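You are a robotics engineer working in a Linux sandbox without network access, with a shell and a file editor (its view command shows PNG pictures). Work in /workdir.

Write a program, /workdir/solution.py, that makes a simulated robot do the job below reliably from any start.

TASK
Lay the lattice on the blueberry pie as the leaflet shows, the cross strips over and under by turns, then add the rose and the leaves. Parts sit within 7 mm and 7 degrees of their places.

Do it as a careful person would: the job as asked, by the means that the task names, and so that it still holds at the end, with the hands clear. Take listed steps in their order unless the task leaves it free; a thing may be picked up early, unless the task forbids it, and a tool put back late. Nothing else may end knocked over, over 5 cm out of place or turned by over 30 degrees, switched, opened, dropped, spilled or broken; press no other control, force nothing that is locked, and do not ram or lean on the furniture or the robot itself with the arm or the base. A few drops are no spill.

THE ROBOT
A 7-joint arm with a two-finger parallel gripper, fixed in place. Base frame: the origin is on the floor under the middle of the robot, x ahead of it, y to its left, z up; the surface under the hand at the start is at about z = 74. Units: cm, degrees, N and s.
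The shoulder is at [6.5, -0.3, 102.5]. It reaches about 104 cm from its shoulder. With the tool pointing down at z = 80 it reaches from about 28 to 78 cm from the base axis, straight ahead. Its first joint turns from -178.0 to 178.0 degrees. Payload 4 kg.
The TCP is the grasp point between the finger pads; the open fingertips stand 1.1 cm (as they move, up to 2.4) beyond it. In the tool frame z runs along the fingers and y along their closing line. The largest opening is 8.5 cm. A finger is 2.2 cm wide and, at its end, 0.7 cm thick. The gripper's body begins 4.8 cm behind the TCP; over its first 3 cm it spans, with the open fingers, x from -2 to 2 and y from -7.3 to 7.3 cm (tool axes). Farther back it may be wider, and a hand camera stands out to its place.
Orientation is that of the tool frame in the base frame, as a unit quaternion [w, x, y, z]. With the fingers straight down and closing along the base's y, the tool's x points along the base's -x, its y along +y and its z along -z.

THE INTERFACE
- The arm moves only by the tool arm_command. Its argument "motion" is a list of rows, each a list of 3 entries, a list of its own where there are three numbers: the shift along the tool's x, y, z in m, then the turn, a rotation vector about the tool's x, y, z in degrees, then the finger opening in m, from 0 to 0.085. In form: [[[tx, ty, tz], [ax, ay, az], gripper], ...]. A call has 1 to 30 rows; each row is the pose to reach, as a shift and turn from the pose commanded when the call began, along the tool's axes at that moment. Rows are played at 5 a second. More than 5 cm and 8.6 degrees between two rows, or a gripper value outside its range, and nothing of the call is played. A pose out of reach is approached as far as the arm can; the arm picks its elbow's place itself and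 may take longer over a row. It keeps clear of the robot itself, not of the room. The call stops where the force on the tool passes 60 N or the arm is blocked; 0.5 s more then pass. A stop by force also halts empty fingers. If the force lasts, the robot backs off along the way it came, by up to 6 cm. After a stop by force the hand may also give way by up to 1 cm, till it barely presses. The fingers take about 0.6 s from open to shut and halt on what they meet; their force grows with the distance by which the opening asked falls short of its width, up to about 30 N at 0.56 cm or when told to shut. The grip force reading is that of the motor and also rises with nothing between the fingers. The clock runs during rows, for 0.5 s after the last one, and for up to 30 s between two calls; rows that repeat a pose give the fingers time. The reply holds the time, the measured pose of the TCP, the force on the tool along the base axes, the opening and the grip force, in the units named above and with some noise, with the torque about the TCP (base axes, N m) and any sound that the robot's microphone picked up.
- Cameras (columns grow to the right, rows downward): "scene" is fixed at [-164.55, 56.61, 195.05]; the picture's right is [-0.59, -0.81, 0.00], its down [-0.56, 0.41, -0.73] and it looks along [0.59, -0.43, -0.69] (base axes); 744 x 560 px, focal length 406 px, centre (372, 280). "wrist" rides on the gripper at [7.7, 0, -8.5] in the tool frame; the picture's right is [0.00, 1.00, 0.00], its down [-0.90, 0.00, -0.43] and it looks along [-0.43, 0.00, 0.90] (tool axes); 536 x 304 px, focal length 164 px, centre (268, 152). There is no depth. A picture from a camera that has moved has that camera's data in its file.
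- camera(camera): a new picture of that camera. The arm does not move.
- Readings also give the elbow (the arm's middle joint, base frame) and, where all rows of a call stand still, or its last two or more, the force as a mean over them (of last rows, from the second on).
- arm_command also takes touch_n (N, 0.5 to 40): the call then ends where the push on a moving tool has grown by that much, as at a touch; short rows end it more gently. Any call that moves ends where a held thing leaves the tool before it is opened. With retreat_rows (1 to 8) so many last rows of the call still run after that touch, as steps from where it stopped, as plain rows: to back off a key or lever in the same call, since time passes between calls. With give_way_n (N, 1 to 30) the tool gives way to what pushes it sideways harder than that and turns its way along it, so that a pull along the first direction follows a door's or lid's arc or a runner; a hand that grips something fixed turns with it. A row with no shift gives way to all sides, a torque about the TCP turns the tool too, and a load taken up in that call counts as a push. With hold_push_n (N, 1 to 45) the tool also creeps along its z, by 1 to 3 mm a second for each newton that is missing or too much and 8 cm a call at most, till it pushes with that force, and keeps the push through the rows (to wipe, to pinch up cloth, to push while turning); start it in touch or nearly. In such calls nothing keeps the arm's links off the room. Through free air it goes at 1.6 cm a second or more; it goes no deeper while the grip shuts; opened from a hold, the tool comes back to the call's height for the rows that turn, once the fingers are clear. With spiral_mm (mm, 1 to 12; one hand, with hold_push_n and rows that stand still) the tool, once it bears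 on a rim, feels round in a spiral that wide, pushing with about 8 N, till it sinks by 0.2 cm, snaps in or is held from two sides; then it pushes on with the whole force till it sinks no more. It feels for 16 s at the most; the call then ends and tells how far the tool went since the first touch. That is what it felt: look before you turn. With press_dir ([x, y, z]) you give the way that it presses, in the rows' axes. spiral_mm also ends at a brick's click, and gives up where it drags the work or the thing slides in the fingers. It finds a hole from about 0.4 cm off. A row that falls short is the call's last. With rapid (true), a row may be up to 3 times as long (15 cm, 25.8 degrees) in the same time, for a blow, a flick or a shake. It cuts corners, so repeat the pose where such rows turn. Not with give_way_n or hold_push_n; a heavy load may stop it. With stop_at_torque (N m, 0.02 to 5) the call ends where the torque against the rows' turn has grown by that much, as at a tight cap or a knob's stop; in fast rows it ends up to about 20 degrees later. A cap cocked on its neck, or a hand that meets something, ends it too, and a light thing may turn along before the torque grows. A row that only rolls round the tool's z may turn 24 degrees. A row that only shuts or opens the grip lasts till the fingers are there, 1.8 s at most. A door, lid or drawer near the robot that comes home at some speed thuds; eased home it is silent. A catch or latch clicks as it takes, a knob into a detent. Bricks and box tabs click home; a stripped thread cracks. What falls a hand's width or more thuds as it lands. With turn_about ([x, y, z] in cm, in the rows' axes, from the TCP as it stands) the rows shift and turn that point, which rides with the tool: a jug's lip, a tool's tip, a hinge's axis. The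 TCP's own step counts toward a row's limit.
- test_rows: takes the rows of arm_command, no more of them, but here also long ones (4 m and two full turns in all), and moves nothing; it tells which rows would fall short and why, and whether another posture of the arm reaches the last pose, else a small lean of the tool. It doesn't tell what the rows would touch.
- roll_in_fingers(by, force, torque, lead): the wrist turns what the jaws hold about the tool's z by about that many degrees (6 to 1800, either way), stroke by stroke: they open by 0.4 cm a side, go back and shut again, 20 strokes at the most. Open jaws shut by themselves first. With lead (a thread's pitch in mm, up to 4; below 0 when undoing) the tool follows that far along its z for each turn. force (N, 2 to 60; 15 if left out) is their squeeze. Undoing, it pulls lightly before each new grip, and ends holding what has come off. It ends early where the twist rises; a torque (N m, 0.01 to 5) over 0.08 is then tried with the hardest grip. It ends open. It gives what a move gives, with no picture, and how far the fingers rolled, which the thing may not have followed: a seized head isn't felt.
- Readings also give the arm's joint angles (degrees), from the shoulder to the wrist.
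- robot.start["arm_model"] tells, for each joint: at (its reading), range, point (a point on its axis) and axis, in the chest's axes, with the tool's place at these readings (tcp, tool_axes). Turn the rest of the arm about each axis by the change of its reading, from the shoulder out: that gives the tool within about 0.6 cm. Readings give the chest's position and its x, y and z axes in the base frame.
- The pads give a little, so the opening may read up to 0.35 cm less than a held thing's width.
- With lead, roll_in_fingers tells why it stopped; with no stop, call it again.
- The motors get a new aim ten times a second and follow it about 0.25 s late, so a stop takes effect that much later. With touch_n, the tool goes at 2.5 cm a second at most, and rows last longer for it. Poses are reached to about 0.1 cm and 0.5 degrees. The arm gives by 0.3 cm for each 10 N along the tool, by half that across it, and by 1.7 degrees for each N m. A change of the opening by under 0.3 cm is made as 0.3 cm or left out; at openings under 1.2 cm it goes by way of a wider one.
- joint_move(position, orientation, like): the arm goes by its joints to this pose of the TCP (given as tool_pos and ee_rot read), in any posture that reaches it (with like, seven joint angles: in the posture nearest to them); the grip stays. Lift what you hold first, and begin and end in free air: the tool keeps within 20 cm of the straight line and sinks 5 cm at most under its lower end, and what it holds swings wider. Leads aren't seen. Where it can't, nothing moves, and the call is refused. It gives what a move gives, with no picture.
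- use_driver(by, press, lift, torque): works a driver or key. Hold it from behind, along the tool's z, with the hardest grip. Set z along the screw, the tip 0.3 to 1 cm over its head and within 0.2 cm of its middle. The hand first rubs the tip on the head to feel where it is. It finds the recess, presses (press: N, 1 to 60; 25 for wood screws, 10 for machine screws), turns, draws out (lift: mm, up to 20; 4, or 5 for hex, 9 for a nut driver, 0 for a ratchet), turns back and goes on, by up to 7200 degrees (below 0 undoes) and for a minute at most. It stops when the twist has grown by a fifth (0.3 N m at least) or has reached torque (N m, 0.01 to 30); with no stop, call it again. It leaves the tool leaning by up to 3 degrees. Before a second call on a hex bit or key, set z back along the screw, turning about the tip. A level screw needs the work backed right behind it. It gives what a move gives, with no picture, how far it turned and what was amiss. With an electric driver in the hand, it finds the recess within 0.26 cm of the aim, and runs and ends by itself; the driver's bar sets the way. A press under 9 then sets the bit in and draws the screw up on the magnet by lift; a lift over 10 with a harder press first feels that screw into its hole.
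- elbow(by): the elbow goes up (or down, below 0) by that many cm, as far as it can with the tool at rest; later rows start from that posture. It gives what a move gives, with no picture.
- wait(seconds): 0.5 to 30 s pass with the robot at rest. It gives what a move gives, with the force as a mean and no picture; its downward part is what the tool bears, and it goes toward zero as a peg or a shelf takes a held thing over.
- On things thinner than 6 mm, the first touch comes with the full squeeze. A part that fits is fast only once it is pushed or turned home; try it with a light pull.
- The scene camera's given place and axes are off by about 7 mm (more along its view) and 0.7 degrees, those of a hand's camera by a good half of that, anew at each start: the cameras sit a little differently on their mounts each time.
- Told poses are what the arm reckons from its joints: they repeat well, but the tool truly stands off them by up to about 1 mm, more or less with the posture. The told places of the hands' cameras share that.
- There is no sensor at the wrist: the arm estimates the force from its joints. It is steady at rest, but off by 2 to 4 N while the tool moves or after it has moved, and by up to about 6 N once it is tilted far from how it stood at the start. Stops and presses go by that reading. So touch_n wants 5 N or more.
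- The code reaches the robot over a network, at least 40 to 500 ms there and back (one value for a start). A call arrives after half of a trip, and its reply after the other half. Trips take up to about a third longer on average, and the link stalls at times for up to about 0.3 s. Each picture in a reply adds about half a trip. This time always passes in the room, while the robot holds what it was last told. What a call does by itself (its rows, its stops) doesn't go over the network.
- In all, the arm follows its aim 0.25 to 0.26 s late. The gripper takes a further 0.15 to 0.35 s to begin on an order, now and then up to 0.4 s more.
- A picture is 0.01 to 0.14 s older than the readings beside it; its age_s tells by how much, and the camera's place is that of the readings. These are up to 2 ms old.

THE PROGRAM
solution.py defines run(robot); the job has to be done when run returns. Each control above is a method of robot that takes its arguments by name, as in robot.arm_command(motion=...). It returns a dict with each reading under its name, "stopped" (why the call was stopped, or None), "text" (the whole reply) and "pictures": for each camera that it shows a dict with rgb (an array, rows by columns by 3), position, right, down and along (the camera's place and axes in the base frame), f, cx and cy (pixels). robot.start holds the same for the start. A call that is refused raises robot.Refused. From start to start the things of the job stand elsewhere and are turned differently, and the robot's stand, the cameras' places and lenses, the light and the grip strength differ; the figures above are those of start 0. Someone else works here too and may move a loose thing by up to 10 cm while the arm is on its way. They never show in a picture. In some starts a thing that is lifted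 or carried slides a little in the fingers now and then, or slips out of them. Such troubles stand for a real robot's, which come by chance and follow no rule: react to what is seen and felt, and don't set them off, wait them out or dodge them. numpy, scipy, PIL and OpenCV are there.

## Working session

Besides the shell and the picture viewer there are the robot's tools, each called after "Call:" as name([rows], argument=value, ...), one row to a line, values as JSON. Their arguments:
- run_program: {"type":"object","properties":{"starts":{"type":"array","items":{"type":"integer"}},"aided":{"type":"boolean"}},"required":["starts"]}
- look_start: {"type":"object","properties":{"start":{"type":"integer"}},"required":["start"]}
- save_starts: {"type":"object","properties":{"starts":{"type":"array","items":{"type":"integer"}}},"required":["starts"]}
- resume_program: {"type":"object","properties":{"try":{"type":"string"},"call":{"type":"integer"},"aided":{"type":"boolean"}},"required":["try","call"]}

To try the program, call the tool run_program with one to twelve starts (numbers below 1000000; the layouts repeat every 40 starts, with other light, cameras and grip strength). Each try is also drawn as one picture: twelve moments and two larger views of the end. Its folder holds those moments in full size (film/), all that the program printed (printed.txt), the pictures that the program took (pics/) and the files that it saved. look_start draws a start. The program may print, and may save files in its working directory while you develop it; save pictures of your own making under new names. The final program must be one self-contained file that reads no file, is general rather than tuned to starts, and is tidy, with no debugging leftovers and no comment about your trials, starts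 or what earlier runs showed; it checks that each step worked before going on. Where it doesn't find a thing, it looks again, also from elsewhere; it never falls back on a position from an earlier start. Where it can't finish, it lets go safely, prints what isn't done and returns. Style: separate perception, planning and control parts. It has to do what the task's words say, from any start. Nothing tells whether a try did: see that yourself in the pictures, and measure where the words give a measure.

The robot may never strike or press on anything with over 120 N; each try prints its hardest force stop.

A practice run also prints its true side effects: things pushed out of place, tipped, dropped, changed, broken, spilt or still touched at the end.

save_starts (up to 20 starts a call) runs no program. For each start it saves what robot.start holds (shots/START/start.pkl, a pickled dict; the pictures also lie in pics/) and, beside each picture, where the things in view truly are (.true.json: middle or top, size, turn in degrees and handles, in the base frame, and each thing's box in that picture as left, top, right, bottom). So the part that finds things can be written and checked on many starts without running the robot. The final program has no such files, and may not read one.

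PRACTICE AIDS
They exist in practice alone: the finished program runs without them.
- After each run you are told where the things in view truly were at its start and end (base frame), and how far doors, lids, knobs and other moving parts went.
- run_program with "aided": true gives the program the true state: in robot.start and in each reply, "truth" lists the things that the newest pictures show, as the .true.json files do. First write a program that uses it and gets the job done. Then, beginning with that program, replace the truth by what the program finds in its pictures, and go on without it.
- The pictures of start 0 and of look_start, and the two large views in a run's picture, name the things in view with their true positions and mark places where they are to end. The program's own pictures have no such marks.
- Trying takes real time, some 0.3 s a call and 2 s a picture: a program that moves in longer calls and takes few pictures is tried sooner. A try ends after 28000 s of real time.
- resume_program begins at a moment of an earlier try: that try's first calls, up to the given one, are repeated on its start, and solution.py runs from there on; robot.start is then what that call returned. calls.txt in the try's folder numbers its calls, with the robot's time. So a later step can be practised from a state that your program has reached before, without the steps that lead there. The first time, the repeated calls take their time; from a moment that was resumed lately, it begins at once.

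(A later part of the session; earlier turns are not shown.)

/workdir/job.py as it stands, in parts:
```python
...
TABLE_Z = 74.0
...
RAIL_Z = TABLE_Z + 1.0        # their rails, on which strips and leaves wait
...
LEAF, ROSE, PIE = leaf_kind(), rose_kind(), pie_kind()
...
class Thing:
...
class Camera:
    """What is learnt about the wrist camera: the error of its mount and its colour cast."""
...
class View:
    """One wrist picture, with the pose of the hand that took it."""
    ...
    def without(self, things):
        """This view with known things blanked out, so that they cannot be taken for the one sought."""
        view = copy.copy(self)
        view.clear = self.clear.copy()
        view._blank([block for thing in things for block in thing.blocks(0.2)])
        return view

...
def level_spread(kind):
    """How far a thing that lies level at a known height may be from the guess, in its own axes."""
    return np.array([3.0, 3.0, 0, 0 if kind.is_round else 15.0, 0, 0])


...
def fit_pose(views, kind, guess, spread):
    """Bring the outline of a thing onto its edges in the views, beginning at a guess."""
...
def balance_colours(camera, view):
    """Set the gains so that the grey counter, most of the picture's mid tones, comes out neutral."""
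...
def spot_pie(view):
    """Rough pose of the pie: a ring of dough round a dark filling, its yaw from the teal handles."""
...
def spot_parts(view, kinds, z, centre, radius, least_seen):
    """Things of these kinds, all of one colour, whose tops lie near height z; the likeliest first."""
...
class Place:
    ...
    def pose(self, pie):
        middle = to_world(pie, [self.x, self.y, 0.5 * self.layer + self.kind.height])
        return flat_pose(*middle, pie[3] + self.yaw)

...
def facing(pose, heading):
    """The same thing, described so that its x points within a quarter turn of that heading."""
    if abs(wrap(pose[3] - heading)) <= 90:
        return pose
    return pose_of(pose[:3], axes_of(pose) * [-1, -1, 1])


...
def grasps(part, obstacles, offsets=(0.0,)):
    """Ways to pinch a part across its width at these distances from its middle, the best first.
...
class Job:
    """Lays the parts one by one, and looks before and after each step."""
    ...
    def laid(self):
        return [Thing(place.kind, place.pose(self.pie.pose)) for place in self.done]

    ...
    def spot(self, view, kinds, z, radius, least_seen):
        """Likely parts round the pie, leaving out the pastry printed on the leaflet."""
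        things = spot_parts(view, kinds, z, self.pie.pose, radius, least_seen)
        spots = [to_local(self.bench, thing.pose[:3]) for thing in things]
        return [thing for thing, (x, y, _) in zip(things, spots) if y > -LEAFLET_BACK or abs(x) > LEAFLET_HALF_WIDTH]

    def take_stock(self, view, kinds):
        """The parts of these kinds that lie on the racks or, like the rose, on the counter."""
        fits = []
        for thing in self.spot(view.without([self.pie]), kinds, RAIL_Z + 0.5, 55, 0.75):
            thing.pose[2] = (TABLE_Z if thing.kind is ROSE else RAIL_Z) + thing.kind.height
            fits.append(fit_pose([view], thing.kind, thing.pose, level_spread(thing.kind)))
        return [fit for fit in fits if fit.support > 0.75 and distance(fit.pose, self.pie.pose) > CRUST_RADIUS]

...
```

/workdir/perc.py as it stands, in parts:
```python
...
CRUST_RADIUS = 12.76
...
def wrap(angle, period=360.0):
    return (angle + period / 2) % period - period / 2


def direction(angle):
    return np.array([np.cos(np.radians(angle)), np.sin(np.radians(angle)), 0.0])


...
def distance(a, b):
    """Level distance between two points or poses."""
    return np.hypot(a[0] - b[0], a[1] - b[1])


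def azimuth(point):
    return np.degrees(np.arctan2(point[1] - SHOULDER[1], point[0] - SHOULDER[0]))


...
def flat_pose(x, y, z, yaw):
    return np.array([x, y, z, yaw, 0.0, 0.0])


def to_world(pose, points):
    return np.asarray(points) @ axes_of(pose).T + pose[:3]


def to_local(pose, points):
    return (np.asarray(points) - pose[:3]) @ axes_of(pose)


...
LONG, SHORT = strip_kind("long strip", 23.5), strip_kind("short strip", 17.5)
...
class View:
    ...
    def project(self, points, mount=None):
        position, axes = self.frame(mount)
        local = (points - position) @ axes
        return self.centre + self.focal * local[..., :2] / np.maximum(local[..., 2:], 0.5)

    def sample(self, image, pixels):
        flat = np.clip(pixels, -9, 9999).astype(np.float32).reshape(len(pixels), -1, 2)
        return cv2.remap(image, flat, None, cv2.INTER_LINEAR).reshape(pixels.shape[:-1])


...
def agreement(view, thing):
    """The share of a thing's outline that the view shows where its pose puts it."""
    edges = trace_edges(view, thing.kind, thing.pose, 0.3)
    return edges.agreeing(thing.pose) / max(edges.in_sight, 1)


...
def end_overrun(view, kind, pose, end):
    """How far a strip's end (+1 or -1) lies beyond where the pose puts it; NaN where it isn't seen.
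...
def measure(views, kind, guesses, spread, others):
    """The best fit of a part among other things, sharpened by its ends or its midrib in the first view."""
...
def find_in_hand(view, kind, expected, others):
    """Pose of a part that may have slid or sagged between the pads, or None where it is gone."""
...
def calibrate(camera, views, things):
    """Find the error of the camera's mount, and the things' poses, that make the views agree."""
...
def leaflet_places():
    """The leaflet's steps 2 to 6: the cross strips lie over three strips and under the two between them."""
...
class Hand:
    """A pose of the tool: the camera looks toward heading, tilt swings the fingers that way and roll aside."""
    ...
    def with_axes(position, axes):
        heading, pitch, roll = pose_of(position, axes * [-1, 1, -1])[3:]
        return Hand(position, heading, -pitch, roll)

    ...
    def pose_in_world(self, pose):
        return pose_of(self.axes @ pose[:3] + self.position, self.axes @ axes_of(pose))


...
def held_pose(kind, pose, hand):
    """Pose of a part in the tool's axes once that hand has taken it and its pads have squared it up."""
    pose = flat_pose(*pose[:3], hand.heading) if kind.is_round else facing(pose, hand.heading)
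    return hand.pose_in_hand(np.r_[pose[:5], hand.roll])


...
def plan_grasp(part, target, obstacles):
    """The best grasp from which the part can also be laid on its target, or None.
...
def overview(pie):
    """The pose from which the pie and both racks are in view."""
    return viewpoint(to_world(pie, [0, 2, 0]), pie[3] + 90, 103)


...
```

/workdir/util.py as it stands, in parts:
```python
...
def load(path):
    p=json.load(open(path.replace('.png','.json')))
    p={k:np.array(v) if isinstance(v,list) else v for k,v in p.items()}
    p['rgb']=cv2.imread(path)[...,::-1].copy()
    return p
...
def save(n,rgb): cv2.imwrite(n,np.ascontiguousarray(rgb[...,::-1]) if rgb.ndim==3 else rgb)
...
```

View /workdir/v/a.png

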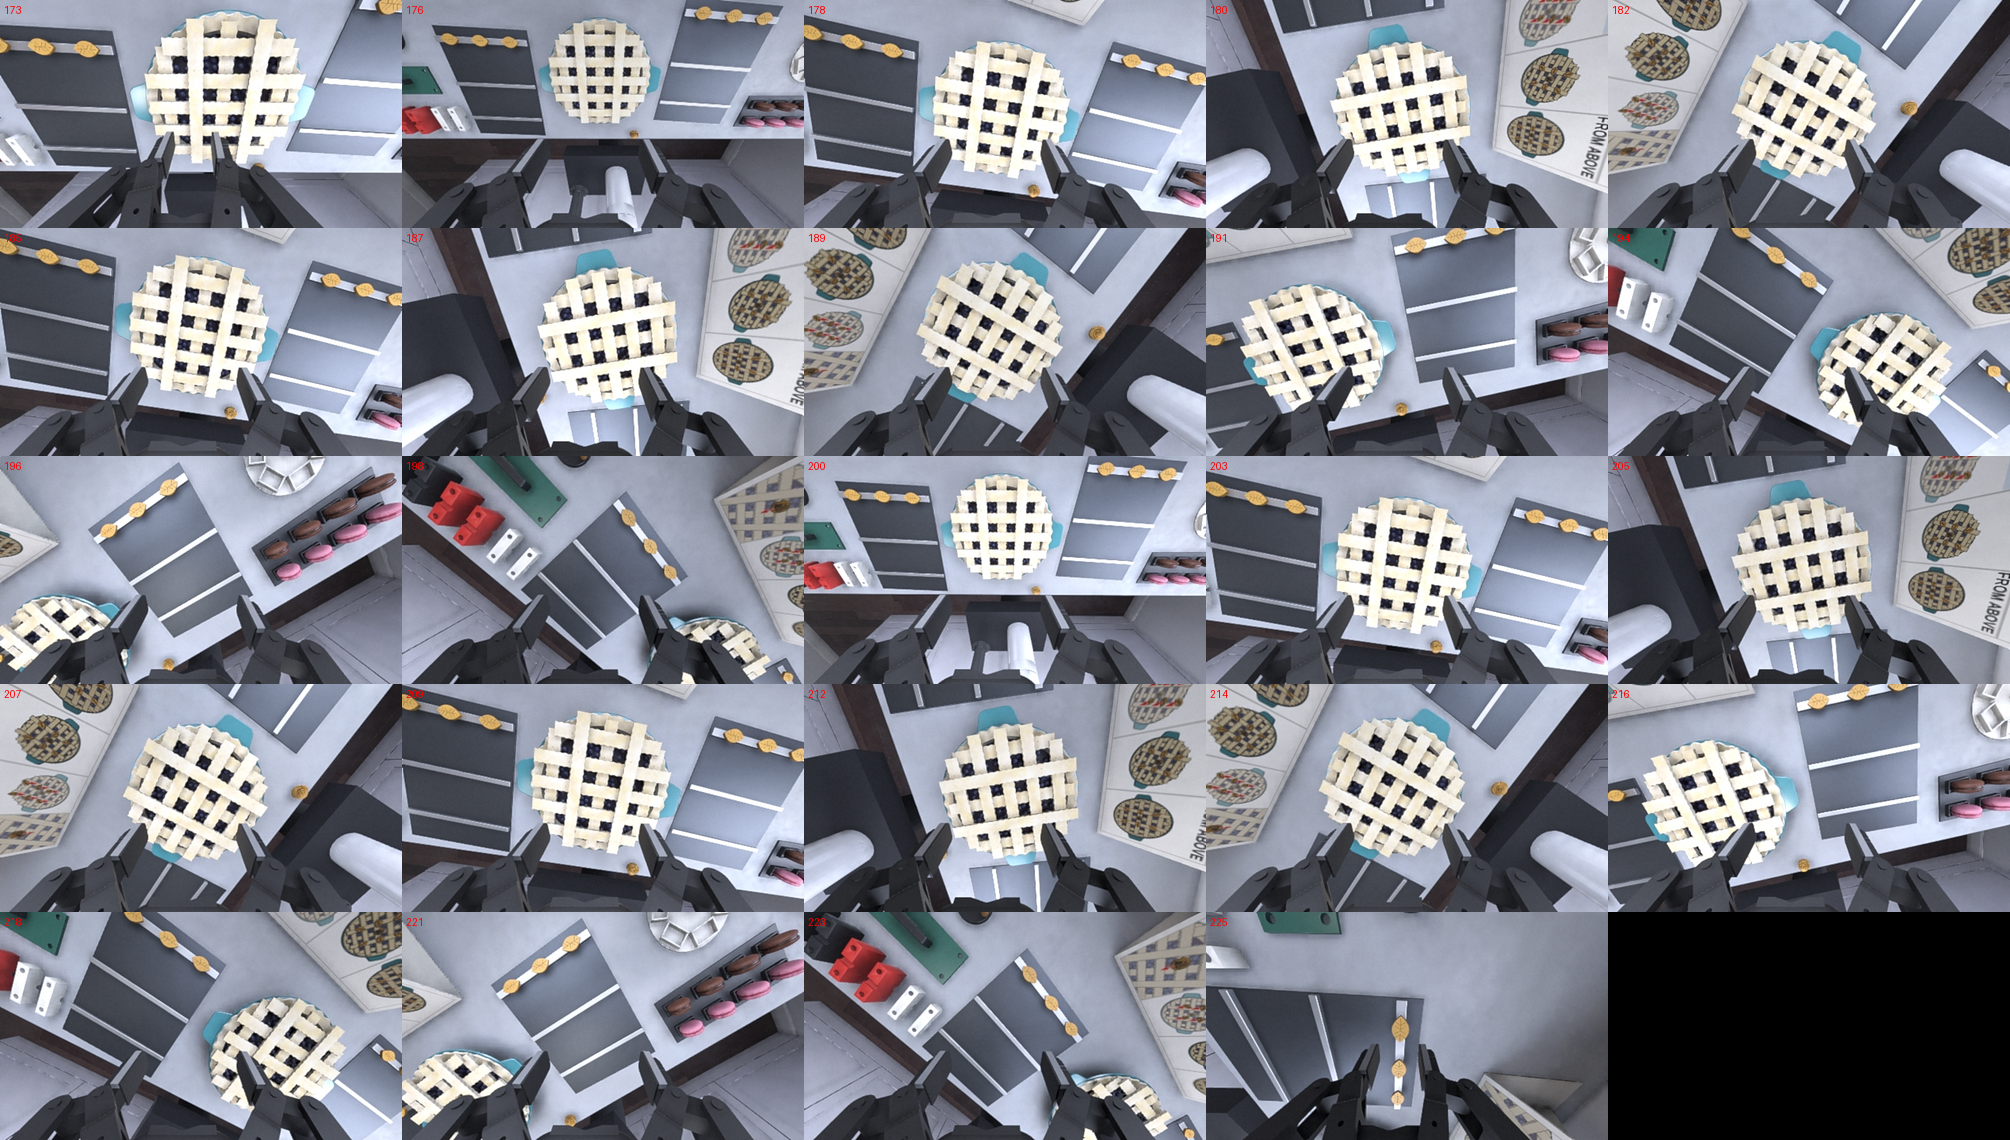

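```bash
cd /workdir && cat > t40.py <<'E'
from job import *
import json,sys
from PIL import Image
def pic(d,n,cam,opening=8.5):
    j=json.load(open(f'runs/{d}/pics/{n:03d}_wrist.json')); j['rgb']=np.array(Image.open(f'runs/{d}/pics/{n:03d}_wrist.png').convert('RGB'))
    C=np.array([j['right'],j['down'],j['along']]).T
    T=np.array([[0,1,0],[-0.9036,0,-0.4285],[-0.4285,0,0.9036]]).T
    A=C@T.T; p=np.array(j['position'])-A@[7.7,0,-8.5]
    return View(j,cam,p,A,opening)
if __name__=='__main__':
    d='024_start20'; cam=Camera(); v=pic(d,3,cam); balance_colours(cam,v)
    pie=Thing(PIE,facing(spot_pie(v),90)); print(pie.pose)
    for t in spot_parts(v.without([pie]),(LEAF,ROSE),RAIL_Z+.5,pie.pose,55,.75):
        t.pose[2]=(TABLE_Z if t.kind is ROSE else RAIL_Z)+t.kind.height
        f=fit_pose([v],t.kind,t.pose,level_spread(t.kind)); print(t.kind.name,t.pose[:4].round(1),f.pose[:4].round(1),round(f.support,2),len(grasps(f,[])))
    for n in (176,178,182,185,189,191):
        v=pic(d,n,cam)
        print(n,[(t.pose[:2].round(1),len(grasps(t,[]))) for t in spot_parts(v.without([pie]),(ROSE,),RAIL_Z+.5,pie.pose,52,.4) if t.pose[0]<35])
E
python3 t40.py; grep -h -o '"name": "[^"]*rose[^}]*' shots/*/pics/*scene*.true.json | cut -c1-90 | head -30
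```

```text
[46.32918988  7.16723053 78.8        89.          0.          0.        ]
leaf [55.9 44.8 75.5 90. ] [56.  45.1 75.5 90.2] 1.0 21
leaf [55.5 37.4 75.5 90. ] [55.6 37.6 75.5 89.2] 1.0 24
leaf [ 59.9 -31.6  75.5  90. ] [ 60.  -31.9  75.5  82.6] 1.0 30
leaf [55.3 30.  75.5 90. ] [55.3 30.2 75.5 89.2] 1.0 24
leaf [ 60.5 -24.2  75.5  90. ] [ 60.5 -24.5  75.5  82.3] 1.0 30
leaf [ 60.9 -16.8  75.5  90. ] [ 61.  -17.   75.5  82.5] 1.0 30
leaf [26.9 -4.2 75.5 15. ] [26.9 -4.4 75.5  9.5] 0.82 15
176 [(array([26.9, -4.4]), 51)]
178 [(array([27.3, -4.2]), 51)]
182 [(array([27.9, -4.8]), 51)]
185 [(array([26.9, -4.4]), 51)]
189 [(array([27.9, -4.8]), 51)]
191 [(array([27.5, -4.6]), 51)]
"name": "pastry rose", "centre": [32.8, 16.5, 74.7], "size": [3.0, 3.0, 1.4], "yaw": 33.0,
"name": "pastry rose", "centre": [24.6, 23.8, 74.7], "size": [3.0, 3.0, 1.4], "yaw": 68.0,
"name": "pastry rose", "centre": [29.8, 26.0, 74.7], "size": [3.0, 3.0, 1.4], "yaw": -66.0
```

```bash
cd /workdir && cat > t41.py <<'E'
from t40 import *
import glob,os,pickle
from multiprocessing import Pool
class R: start={"ee_rot":[0,0,1,0],"tool_pos":[30,0,100],"gripper_width":8.5,"joint angles":[0]*7}
def survey(d):
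    ns=sorted(int(os.path.basename(f)[:3]) for f in glob.glob(f'runs/{d}/pics/*_wrist.png'))
    j=Job(R); cam=j.arm.camera
    balance_colours(cam,pic(d,0,cam))
    k=1
    while True:
        v=pic(d,ns[k],cam); balance_colours(cam,v); p=spot_pie(v); j.pie=Thing(PIE,facing(p,azimuth(p)+90))
        if distance(overview(j.pie.pose).position,v.tool_position)<4: break
        k+=1
    j.bench=j.pie.pose; views=[v]+[pic(d,n,cam) for n in ns[k+1:k+4]]
    j.waiting=j.take_stock(v,(LONG,SHORT)); calibrate(cam,views,[j.pie]+j.waiting)
    return j,views
def one(d):
    j,views=survey(d); out=[]
    for t in j.spot(views[0].without([j.pie]),(LEAF,ROSE),RAIL_Z+.5,55,.75):
        if distance(t.pose,j.pie.pose)<CRUST_RADIUS: continue
        x,y,_=to_local(j.pie.pose,t.pose[:3]); row=[]
        for vs in (views[:1],[v.without([j.pie]) for v in views]):
            for kind in (LEAF,ROSE):
                g=flat_pose(*t.pose[:2],(TABLE_Z if kind is ROSE else RAIL_Z)+kind.height,t.pose[3])
                f=fit_pose(vs,kind,g,level_spread(kind)); row.append(f.support)
        out.append((d,t.kind.name,round(x,1),round(y,1),np.round(row,2)))
    return out
if __name__=='__main__':
    D=[os.path.basename(d) for d in sorted(glob.glob('runs/024_*')+glob.glob('runs/017_*'))]
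    A=sum(Pool(4).map(one,D),[]); pickle.dump(A,open('v/t41.pkl','wb'))
    leaves=[a for a in A if a[3]<0 and 15<abs(a[2])<45 and a[3]>-18]
    print(len(leaves),'leaves: leaf-support min',np.min([a[4] for a in leaves],0),'max',np.max([a[4] for a in leaves],0), 'spotted as rose',sum(a[1]=='rose' for a in leaves))
    for a in A:
        if not any(a is b for b in leaves): print(*a)
E
python3 t41.py
```

```text
132 leaves: leaf-support min [0.91 0.42 0.91 0.38] max [1. 1. 1. 1.] spotted as rose 0
017_start1000 rose -7.1 16.1 [0.84 1.   0.68 1.  ]
017_start2001 rose 7.3 16.5 [0.77 1.   0.52 0.99]
017_start3002 rose -4.8 15.8 [0.77 1.   0.64 0.85]
017_start4003 rose -12.3 18.6 [0.79 1.   0.57 0.99]
017_start4003 rose 51.0 -10.6 [0.67 0.67 0.67 0.67]
017_start532 rose -9.3 17.0 [0.91 0.89 0.62 0.96]
017_start532 leaf 51.7 -10.4 [0.62 0.4  0.62 0.4 ]
017_start573 rose 4.9 18.2 [0.95 1.   0.62 1.  ]
017_start614 rose -12.7 17.8 [0.66 1.   0.46 1.  ]
017_start655 rose -7.8 16.7 [0.77 1.   0.57 0.98]
017_start696 rose -2.0 16.8 [0.91 0.91 0.65 0.98]
017_start737 rose -9.0 16.7 [0.7  1.   0.53 1.  ]
017_start778 rose -2.1 16.3 [0.8  1.   0.54 0.98]
017_start819 rose -13.9 17.7 [0.68 1.   0.54 1.  ]
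024_start20 leaf -11.7 19.2 [0.86 1.   0.68 1.  ]
024_start21 rose -6.8 16.5 [0.84 1.   0.6  0.98]
024_start22 rose -5.8 16.5 [0.77 1.   0.56 1.  ]
024_start23 rose -3.6 17.7 [0.82 1.   0.61 1.  ]
024_start24 rose 1.5 16.6 [0.88 1.   0.78 1.  ]
024_start24 leaf 51.7 -10.5 [0.72 0.51 0.72 0.51]
024_start25 rose -1.6 17.7 [0.82 1.   0.54 1.  ]
024_start26 rose -6.3 16.2 [0.73 1.   0.58 0.99]
024_start27 rose -1.8 16.6 [0.89 1.   0.68 0.99]
024_start28 rose -14.0 16.6 [0.8  1.   0.58 1.  ]
024_start29 rose -8.9 15.8 [0.71 1.   0.6  1.  ]
```

```bash
cd /workdir && python3 - <<'E'
from PIL import Image, ImageDraw
import glob
fs=[f for f in sorted(glob.glob('runs/024_start29/pics/*_wrist.png')) if 168<=int(f.split('/')[-1][:3])]
print(len(fs))
W=Image.new('RGB',(402*5,228*5))
for i,f in enumerate(fs[:25]):
    im=Image.open(f).resize((402,228),Image.LANCZOS); ImageDraw.Draw(im).text((4,4),f.split('/')[-1][:3],fill='red')
    W.paste(im,((i%5)*402,(i//5)*228))
W.save('v/a.png')
E
```

```text
47
```

View /workdir/v/a.png

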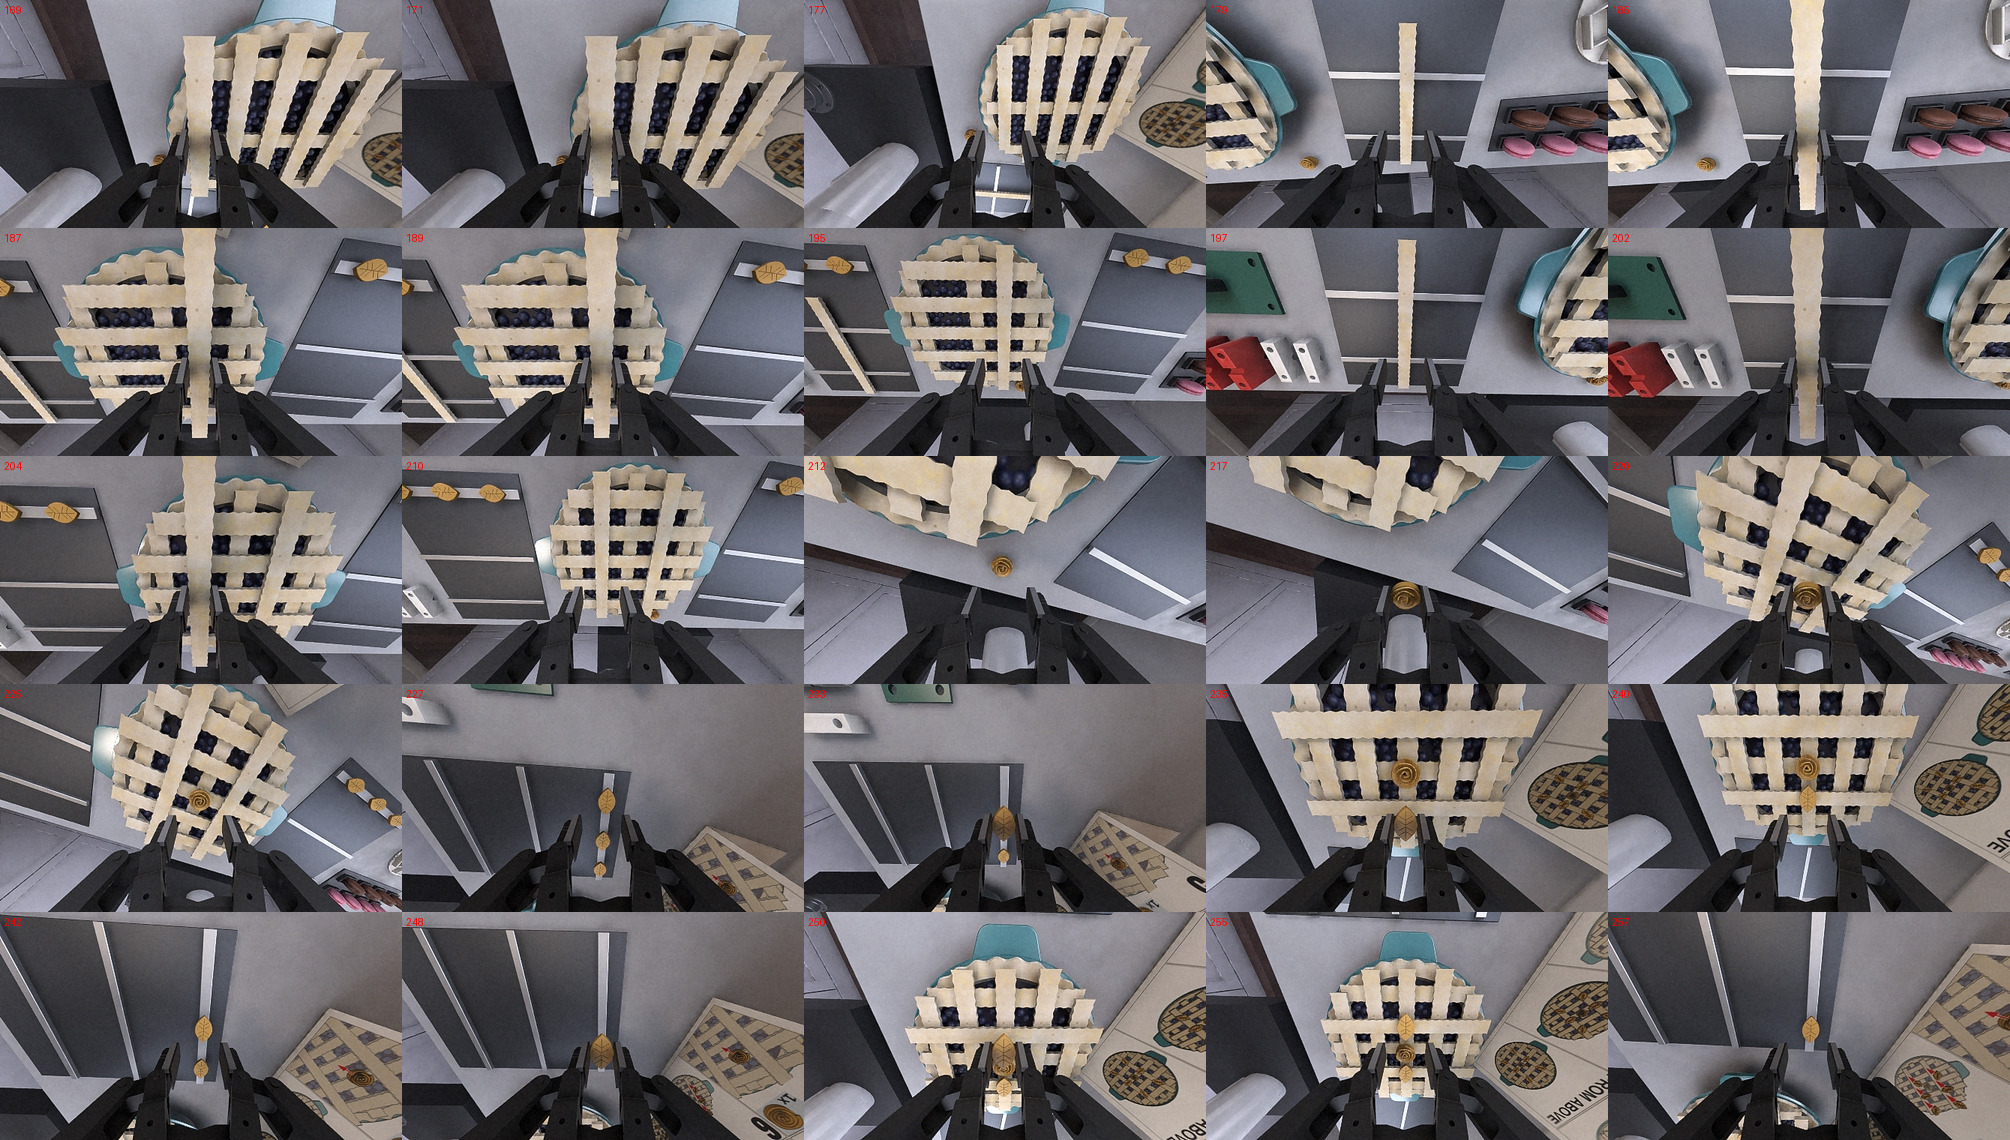

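```bash
cd /workdir && cat > t42.py <<'E'
from t41 import *
d=sys.argv[1]
j,views=survey(d); print(j.pie.pose.round(2),j.arm.camera.mount.round(2),[round(agreement(v,j.pie),2) for v in views])
ns=sorted(int(os.path.basename(f)[:3]) for f in glob.glob(f'runs/{d}/pics/*_wrist.png'))
places=leaflet_places(); pie0=j.pie.pose.copy(); cur=pie0.copy()
for n in ns[5:]:
    v=pic(d,n,j.arm.camera,2.2)
    if distance(v.tool_position,pie0)>13 : continue
    if v.tool_position[2]>84.5: 
        print(n,'  (high %.0f)'%v.tool_position[2]); continue
    # which place
    h=Hand.with_axes(v.tool_position,v.tool_axes)
    k=min(range(len(places)),key=lambda k:distance(places[k].pose(pie0),h.position+2.5*places[k].kind.is_strip*direction(h.heading))+abs(places[k].pose(pie0)[2]+4.3-h.position[2])+(0 if places[k].kind.is_round else abs(wrap(places[k].pose(pie0)[3]-h.heading,180))/10))
    j.done=places[:k]; pl=places[k]; t=pl.pose(pie0); t[:2]-=(2.5*pl.kind.is_strip*direction(h.heading))[:2]; t[2]+=2.9
    f=fit_pose([v.without(j.laid()+[Thing(pl.kind,t)])],PIE,pie0,level_spread(PIE))
    print(n,k,pl.name,'z%.1f'%h.position[2],(f.pose-pie0)[[0,1,3]].round(2),round(f.support,2),f.in_sight)
E
python3 t42.py 024_start29; python3 t42.py 024_start28 | grep -v high
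```

```text
[41.66 16.64 78.8  91.22  0.    0.  ] [-0.19 -0.02  0.35 -0.3   0.73 -1.08] [np.float64(0.94), np.float64(1.0), np.float64(0.99), np.float64(0.98)]
21 0 bottom strip z84.1 [ 0.02 -0.11 -0.14] 0.97 171
27   (high 89)
29   (high 89)
32   (high 89)
38 0 bottom strip z83.6 [-0.02  0.01  0.01] 1.0 230
44   (high 89)
55 1 bottom strip z83.5 [-0.2  -0.09  0.2 ] 0.96 193
61   (high 89)
72 2 bottom strip z83.6 [ 0.16  0.04 -0.22] 0.96 186
78   (high 89)
89 12 leaf z84.4 [0.02 0.07 0.06] 0.73 98
95   (high 90)
97   (high 90)
99   (high 90)
105 3 cross strip z84.0 [-0.04  0.03  0.17] 1.0 127
111   (high 90)
122 4 cross strip z84.2 [ 0.01 -0.06  0.09] 0.98 132
127   (high 90)
138 5 cross strip z84.1 [-0.08  0.15 -0.14] 0.94 115
143   (high 90)
154 6 cross strip z84.0 [ 0.07 -0.19  0.02] 0.96 100
159   (high 90)
169 7 cross strip z84.1 [-0.14  0.27 -0.13] 0.93 86
171 7 cross strip z84.1 [-0.14  0.3  -0.1 ] 0.92 88
177   (high 90)
187   (high 85)
189   (high 85)
195   (high 90)
204   (high 85)
210   (high 90)
220   (high 85)
225   (high 88)
235   (high 85)
240   (high 88)
250   (high 85)
255   (high 88)
265   (high 85)
270   (high 88)
280   (high 85)
285   (high 88)
295   (high 85)
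300   (high 88)
310   (high 85)
312   (high 85)
317   (high 88)
319   (high 90)
322   (high 88)
324   (high 90)
327   (high 90)
329   (high 88)
331   (high 90)
[46.38 11.45 78.8  89.86  0.    0.  ] [ 0.02  0.06 -0.32  0.03 -0.45  0.2 ] [np.float64(0.93), np.float64(1.0), np.float64(1.0), np.float64(0.98)]
21 0 bottom strip z83.6 [ 0.05  0.01 -0.02] 0.97 227
38 1 bottom strip z83.5 [0.05 0.03 0.17] 0.94 193
55 2 bottom strip z83.6 [ 0.05  0.04 -0.18] 0.92 183
72 3 cross strip z84.1 [ 0.02  0.02 -0.06] 1.0 138
89 4 cross strip z84.0 [ 0.01  0.06 -0.12] 0.94 123
105 5 cross strip z84.1 [ 0.01  0.01 -0.06] 0.98 111
121 6 cross strip z84.1 [ 0.08  0.1  -0.2 ] 0.88 113
137 7 cross strip z84.1 [-0.04 -0.01 -0.01] 0.99 93
```

```bash
cd /workdir && python3 - <<'E'
from PIL import Image, ImageDraw
ns=[13,19,21,27,32,38,80,86,89,95,99,105]
import os
W=Image.new('RGB',(536*3,304*4))
for i,n in enumerate(ns):
    f='runs/024_start29/pics/%03d_wrist.png'%n
    if not os.path.exists(f): print('no',n); continue
    im=Image.open(f); ImageDraw.Draw(im).text((4,4),str(n),fill='red')
    W.paste(im,((i%3)*536,(i//3)*304))
W.save('v/a.png')
E
ls runs/024_start29/pics/*.png | xargs -n1 basename | cut -c1-3| head -32 | tr '\n' ' '
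```

```text
000 000 003 005 008 010 013 019 021 027 029 032 038 044 046 052 055 061 063 069 072 078 080 086 089 095 097 099 105 111 113 119 
```

View /workdir/v/a.png

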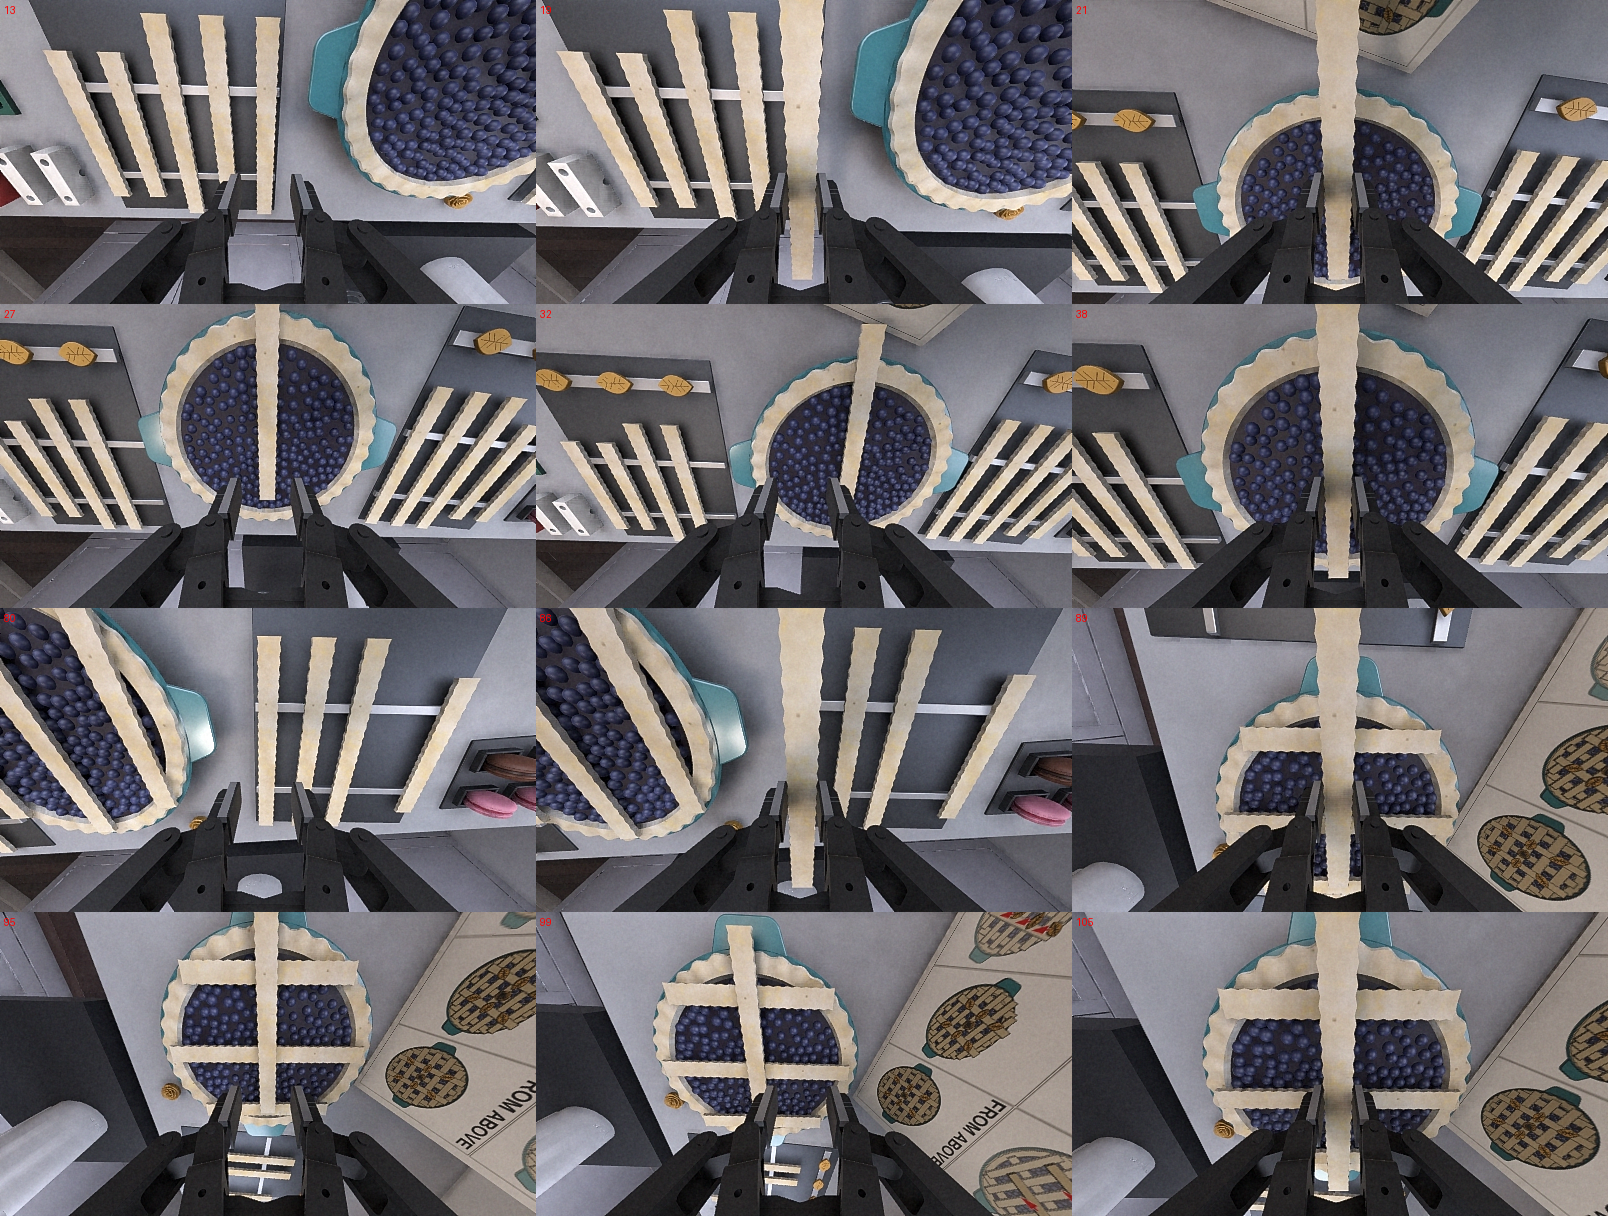

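```bash
cd /workdir && cat > t43.py <<'E'
from t41 import *
import matplotlib; matplotlib.use('Agg'); import matplotlib.pyplot as plt
d='024_start29'
j,views=survey(d)
fig,ax=plt.subplots(3,4,figsize=(18,10))
for c,(n0,n,part) in enumerate([(13,19,(34.2,36.1,0)),(13,21,(34.2,36.1,0)),(80,86,(36.8,-4.2,-6)),(80,89,(36.8,-4.2,-6))]):
    p=Thing(LONG,flat_pose(part[0],part[1],75.5,part[2]))
    f=measure([pic(d,n0,j.arm.camera,3.8)],LONG,[p.pose],level_spread(LONG),[j.pie]); print(f.pose.round(2),f.support)
    g=plan_grasp(f,leaflet_places()[0].pose(j.pie.pose),[j.pie]); held=held_pose(LONG,f.pose,g.hand)
    v=pic(d,n,j.arm.camera,2.2); h=Hand.with_axes(v.tool_position,v.tool_axes); e=h.pose_in_world(held)
    r=find_in_hand(v,LONG,e,[j.pie]); print(n,None if r is None else (to_local(e,r[:3]).round(2),r[3:]-e[3:]),[end_overrun(v,LONG,e,s) for s in (1,-1)])
    steps=np.arange(-4.5,3.5,.04); end=-1
    lanes = np.broadcast_arrays(end * (LONG.length / 2 + steps[:, None]), np.linspace(-0.8, 0.8, 11), 0.0)
    px=v.project(to_world(e,np.stack(lanes,-1))); L=np.log(v.sample(v.channels['light'],px)+10).mean(1)
    ax[0,c].plot(steps,L); ax[1,c].plot(steps,gaussian_filter1d(L,2,order=1,mode='nearest')/.04); ax[1,c].axhline(.38); ax[1,c].axhline(-.38); ax[1,c].set_ylim(-1.5,1.5)
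    ax[2,c].imshow(v.rgb[170:304,220:320].astype(np.uint8)); ax[2,c].plot(px[::25,5,0]-220,px[::25,5,1]-170,'r.')
plt.tight_layout(); plt.savefig('v/a.png',dpi=80)
E
python3 t43.py
```

```text
Traceback (most recent call last):
  File "/workdir/t43.py", line 2, in <module>
    import matplotlib; matplotlib.use('Agg'); import matplotlib.pyplot as plt
    ^^^^^^^^^^^^^^^^^
ModuleNotFoundError: No module named 'matplotlib'
```

View /workdir/v/a.png

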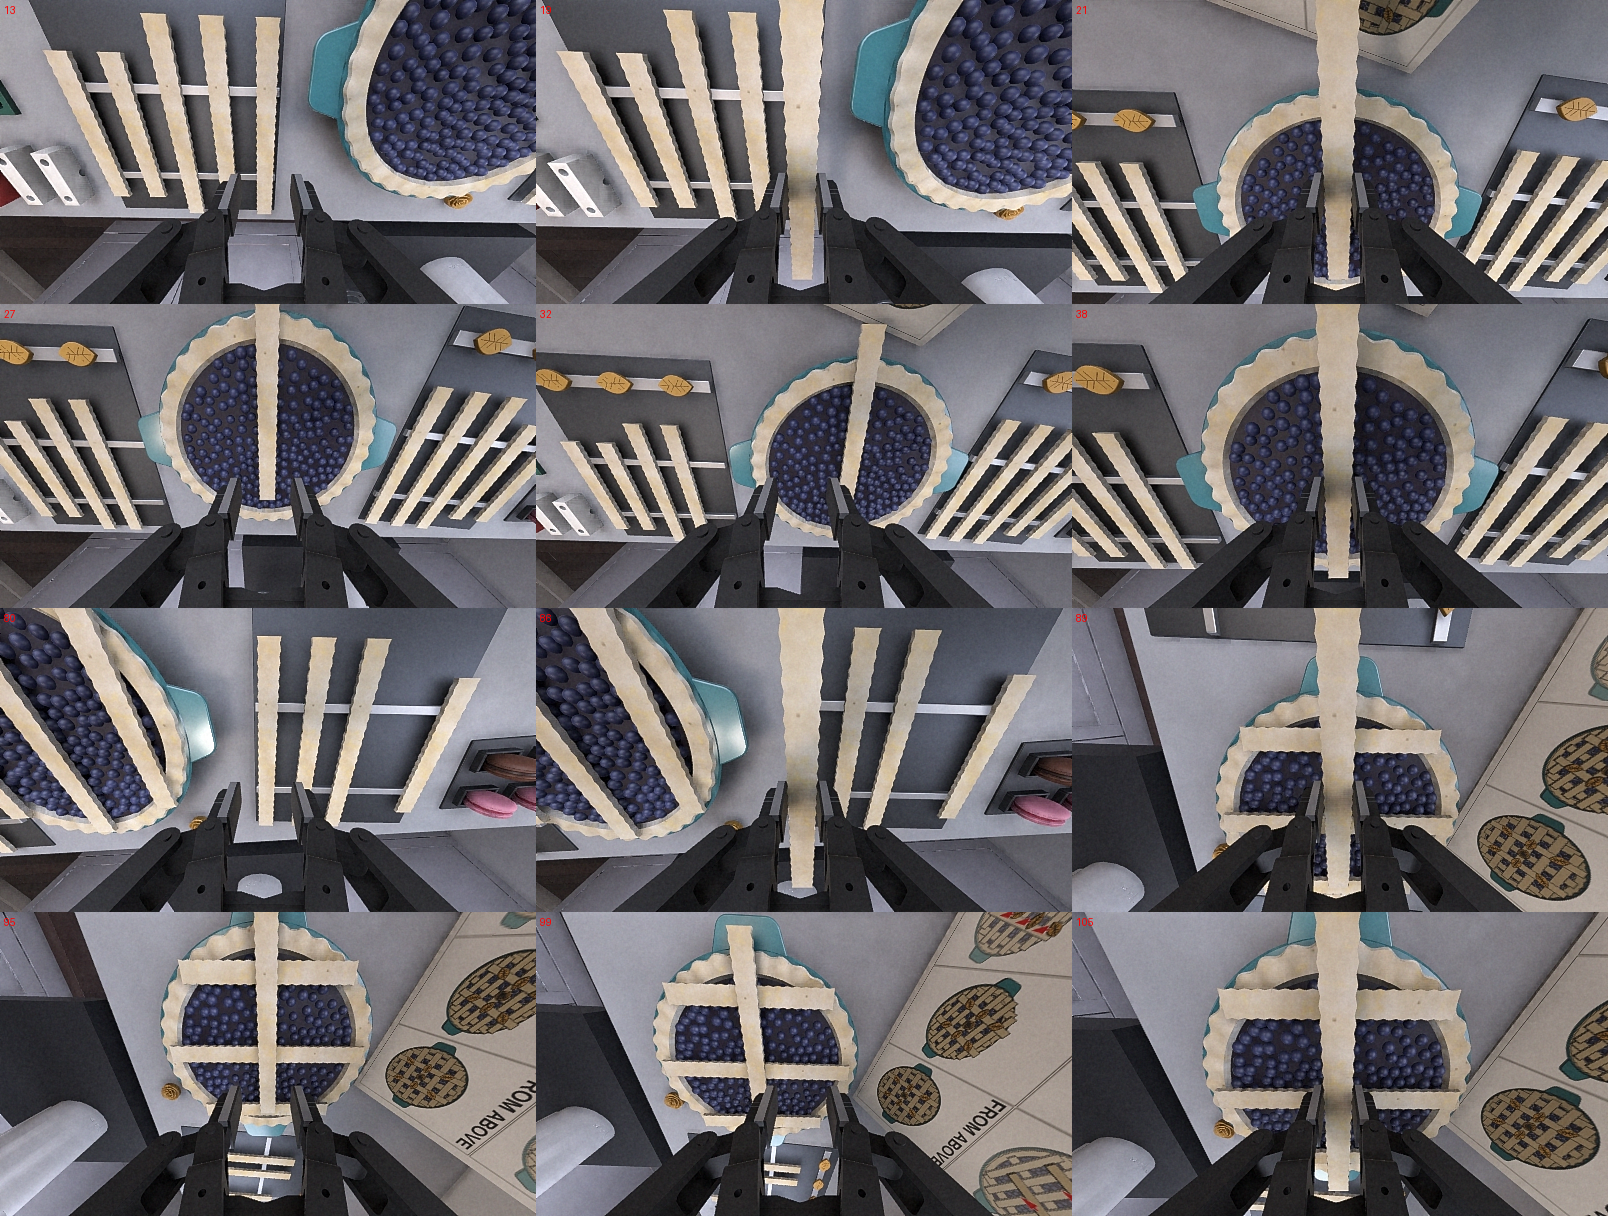

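```bash
cd /workdir && cat > t43.py <<'E'
from t41 import *
d='024_start29'
j,views=survey(d)
W=np.full((560,1600,3),255,np.uint8)
for c,(n0,n,part) in enumerate([(13,19,(34.2,36.1,0)),(13,21,(34.2,36.1,0)),(80,86,(36.8,-4.2,-6)),(80,89,(36.8,-4.2,-6))]):
    p=Thing(LONG,flat_pose(part[0],part[1],75.5,part[2]))
    f=measure([pic(d,n0,j.arm.camera,3.8)],LONG,[p.pose],level_spread(LONG),[j.pie]); print(f.pose.round(2),f.support)
    g=plan_grasp(f,leaflet_places()[0].pose(j.pie.pose),[j.pie]); held=held_pose(LONG,f.pose,g.hand)
    v=pic(d,n,j.arm.camera,2.2); h=Hand.with_axes(v.tool_position,v.tool_axes); e=h.pose_in_world(held)
    r=find_in_hand(v,LONG,e,[j.pie]); print(n,None if r is None else (to_local(e,r[:3]).round(2),(r[3:]-e[3:]).round(1)),[round(end_overrun(v,LONG,e,s),2) for s in (1,-1)])
    steps=np.arange(-4.5,3.5,.04); end=-1
    lanes = np.broadcast_arrays(end * (LONG.length / 2 + steps[:, None]), np.linspace(-0.8, 0.8, 11), 0.0)
    px=v.project(to_world(e,np.stack(lanes,-1))); L=np.log(v.sample(v.channels['light'],px)+10).mean(1); S=gaussian_filter1d(L,2,order=1,mode='nearest')/.04
    X=c*400+np.arange(200)*2
    cv2.polylines(W,[np.c_[X,100-(L-L[0])*150].astype(np.int32)],False,(0,0,0)); cv2.polylines(W,[np.c_[X,260-np.clip(S,-1,1)*60].astype(np.int32)],False,(0,0,255))
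    for s in(-.38,.38): cv2.line(W,(c*400,int(260-s*60)),(c*400+390,int(260-s*60)),(255,0,0))
    W[330:558,c*400:c*400+300]=cv2.resize(v.rgb[228:304,218:318].astype(np.uint8),None,fx=3,fy=3)
Image.fromarray(W).save('v/a.png')
E
python3 t43.py
```

```text
[34.23 36.27 75.5   1.13  0.    0.  ] 1.0
19 (array([0., 0., 0.]), array([0., 0., 0.])) [nan, nan]
[34.23 36.27 75.5   1.13  0.    0.  ] 1.0
21 (array([0., 0., 0.]), array([0., 0., 0.])) [nan, np.float64(-2.3)]
[36.88 -4.07 75.5  -4.6   0.    0.  ] 0.9894736842105263
86 (array([0., 0., 0.]), array([0., 0., 0.])) [nan, np.float64(-2.98)]
[36.88 -4.07 75.5  -4.6   0.    0.  ] 0.9894736842105263
89 (array([ 0.02, -0.1 , -0.14]), array([ 0. , -5.9,  0. ])) [nan, nan]
```

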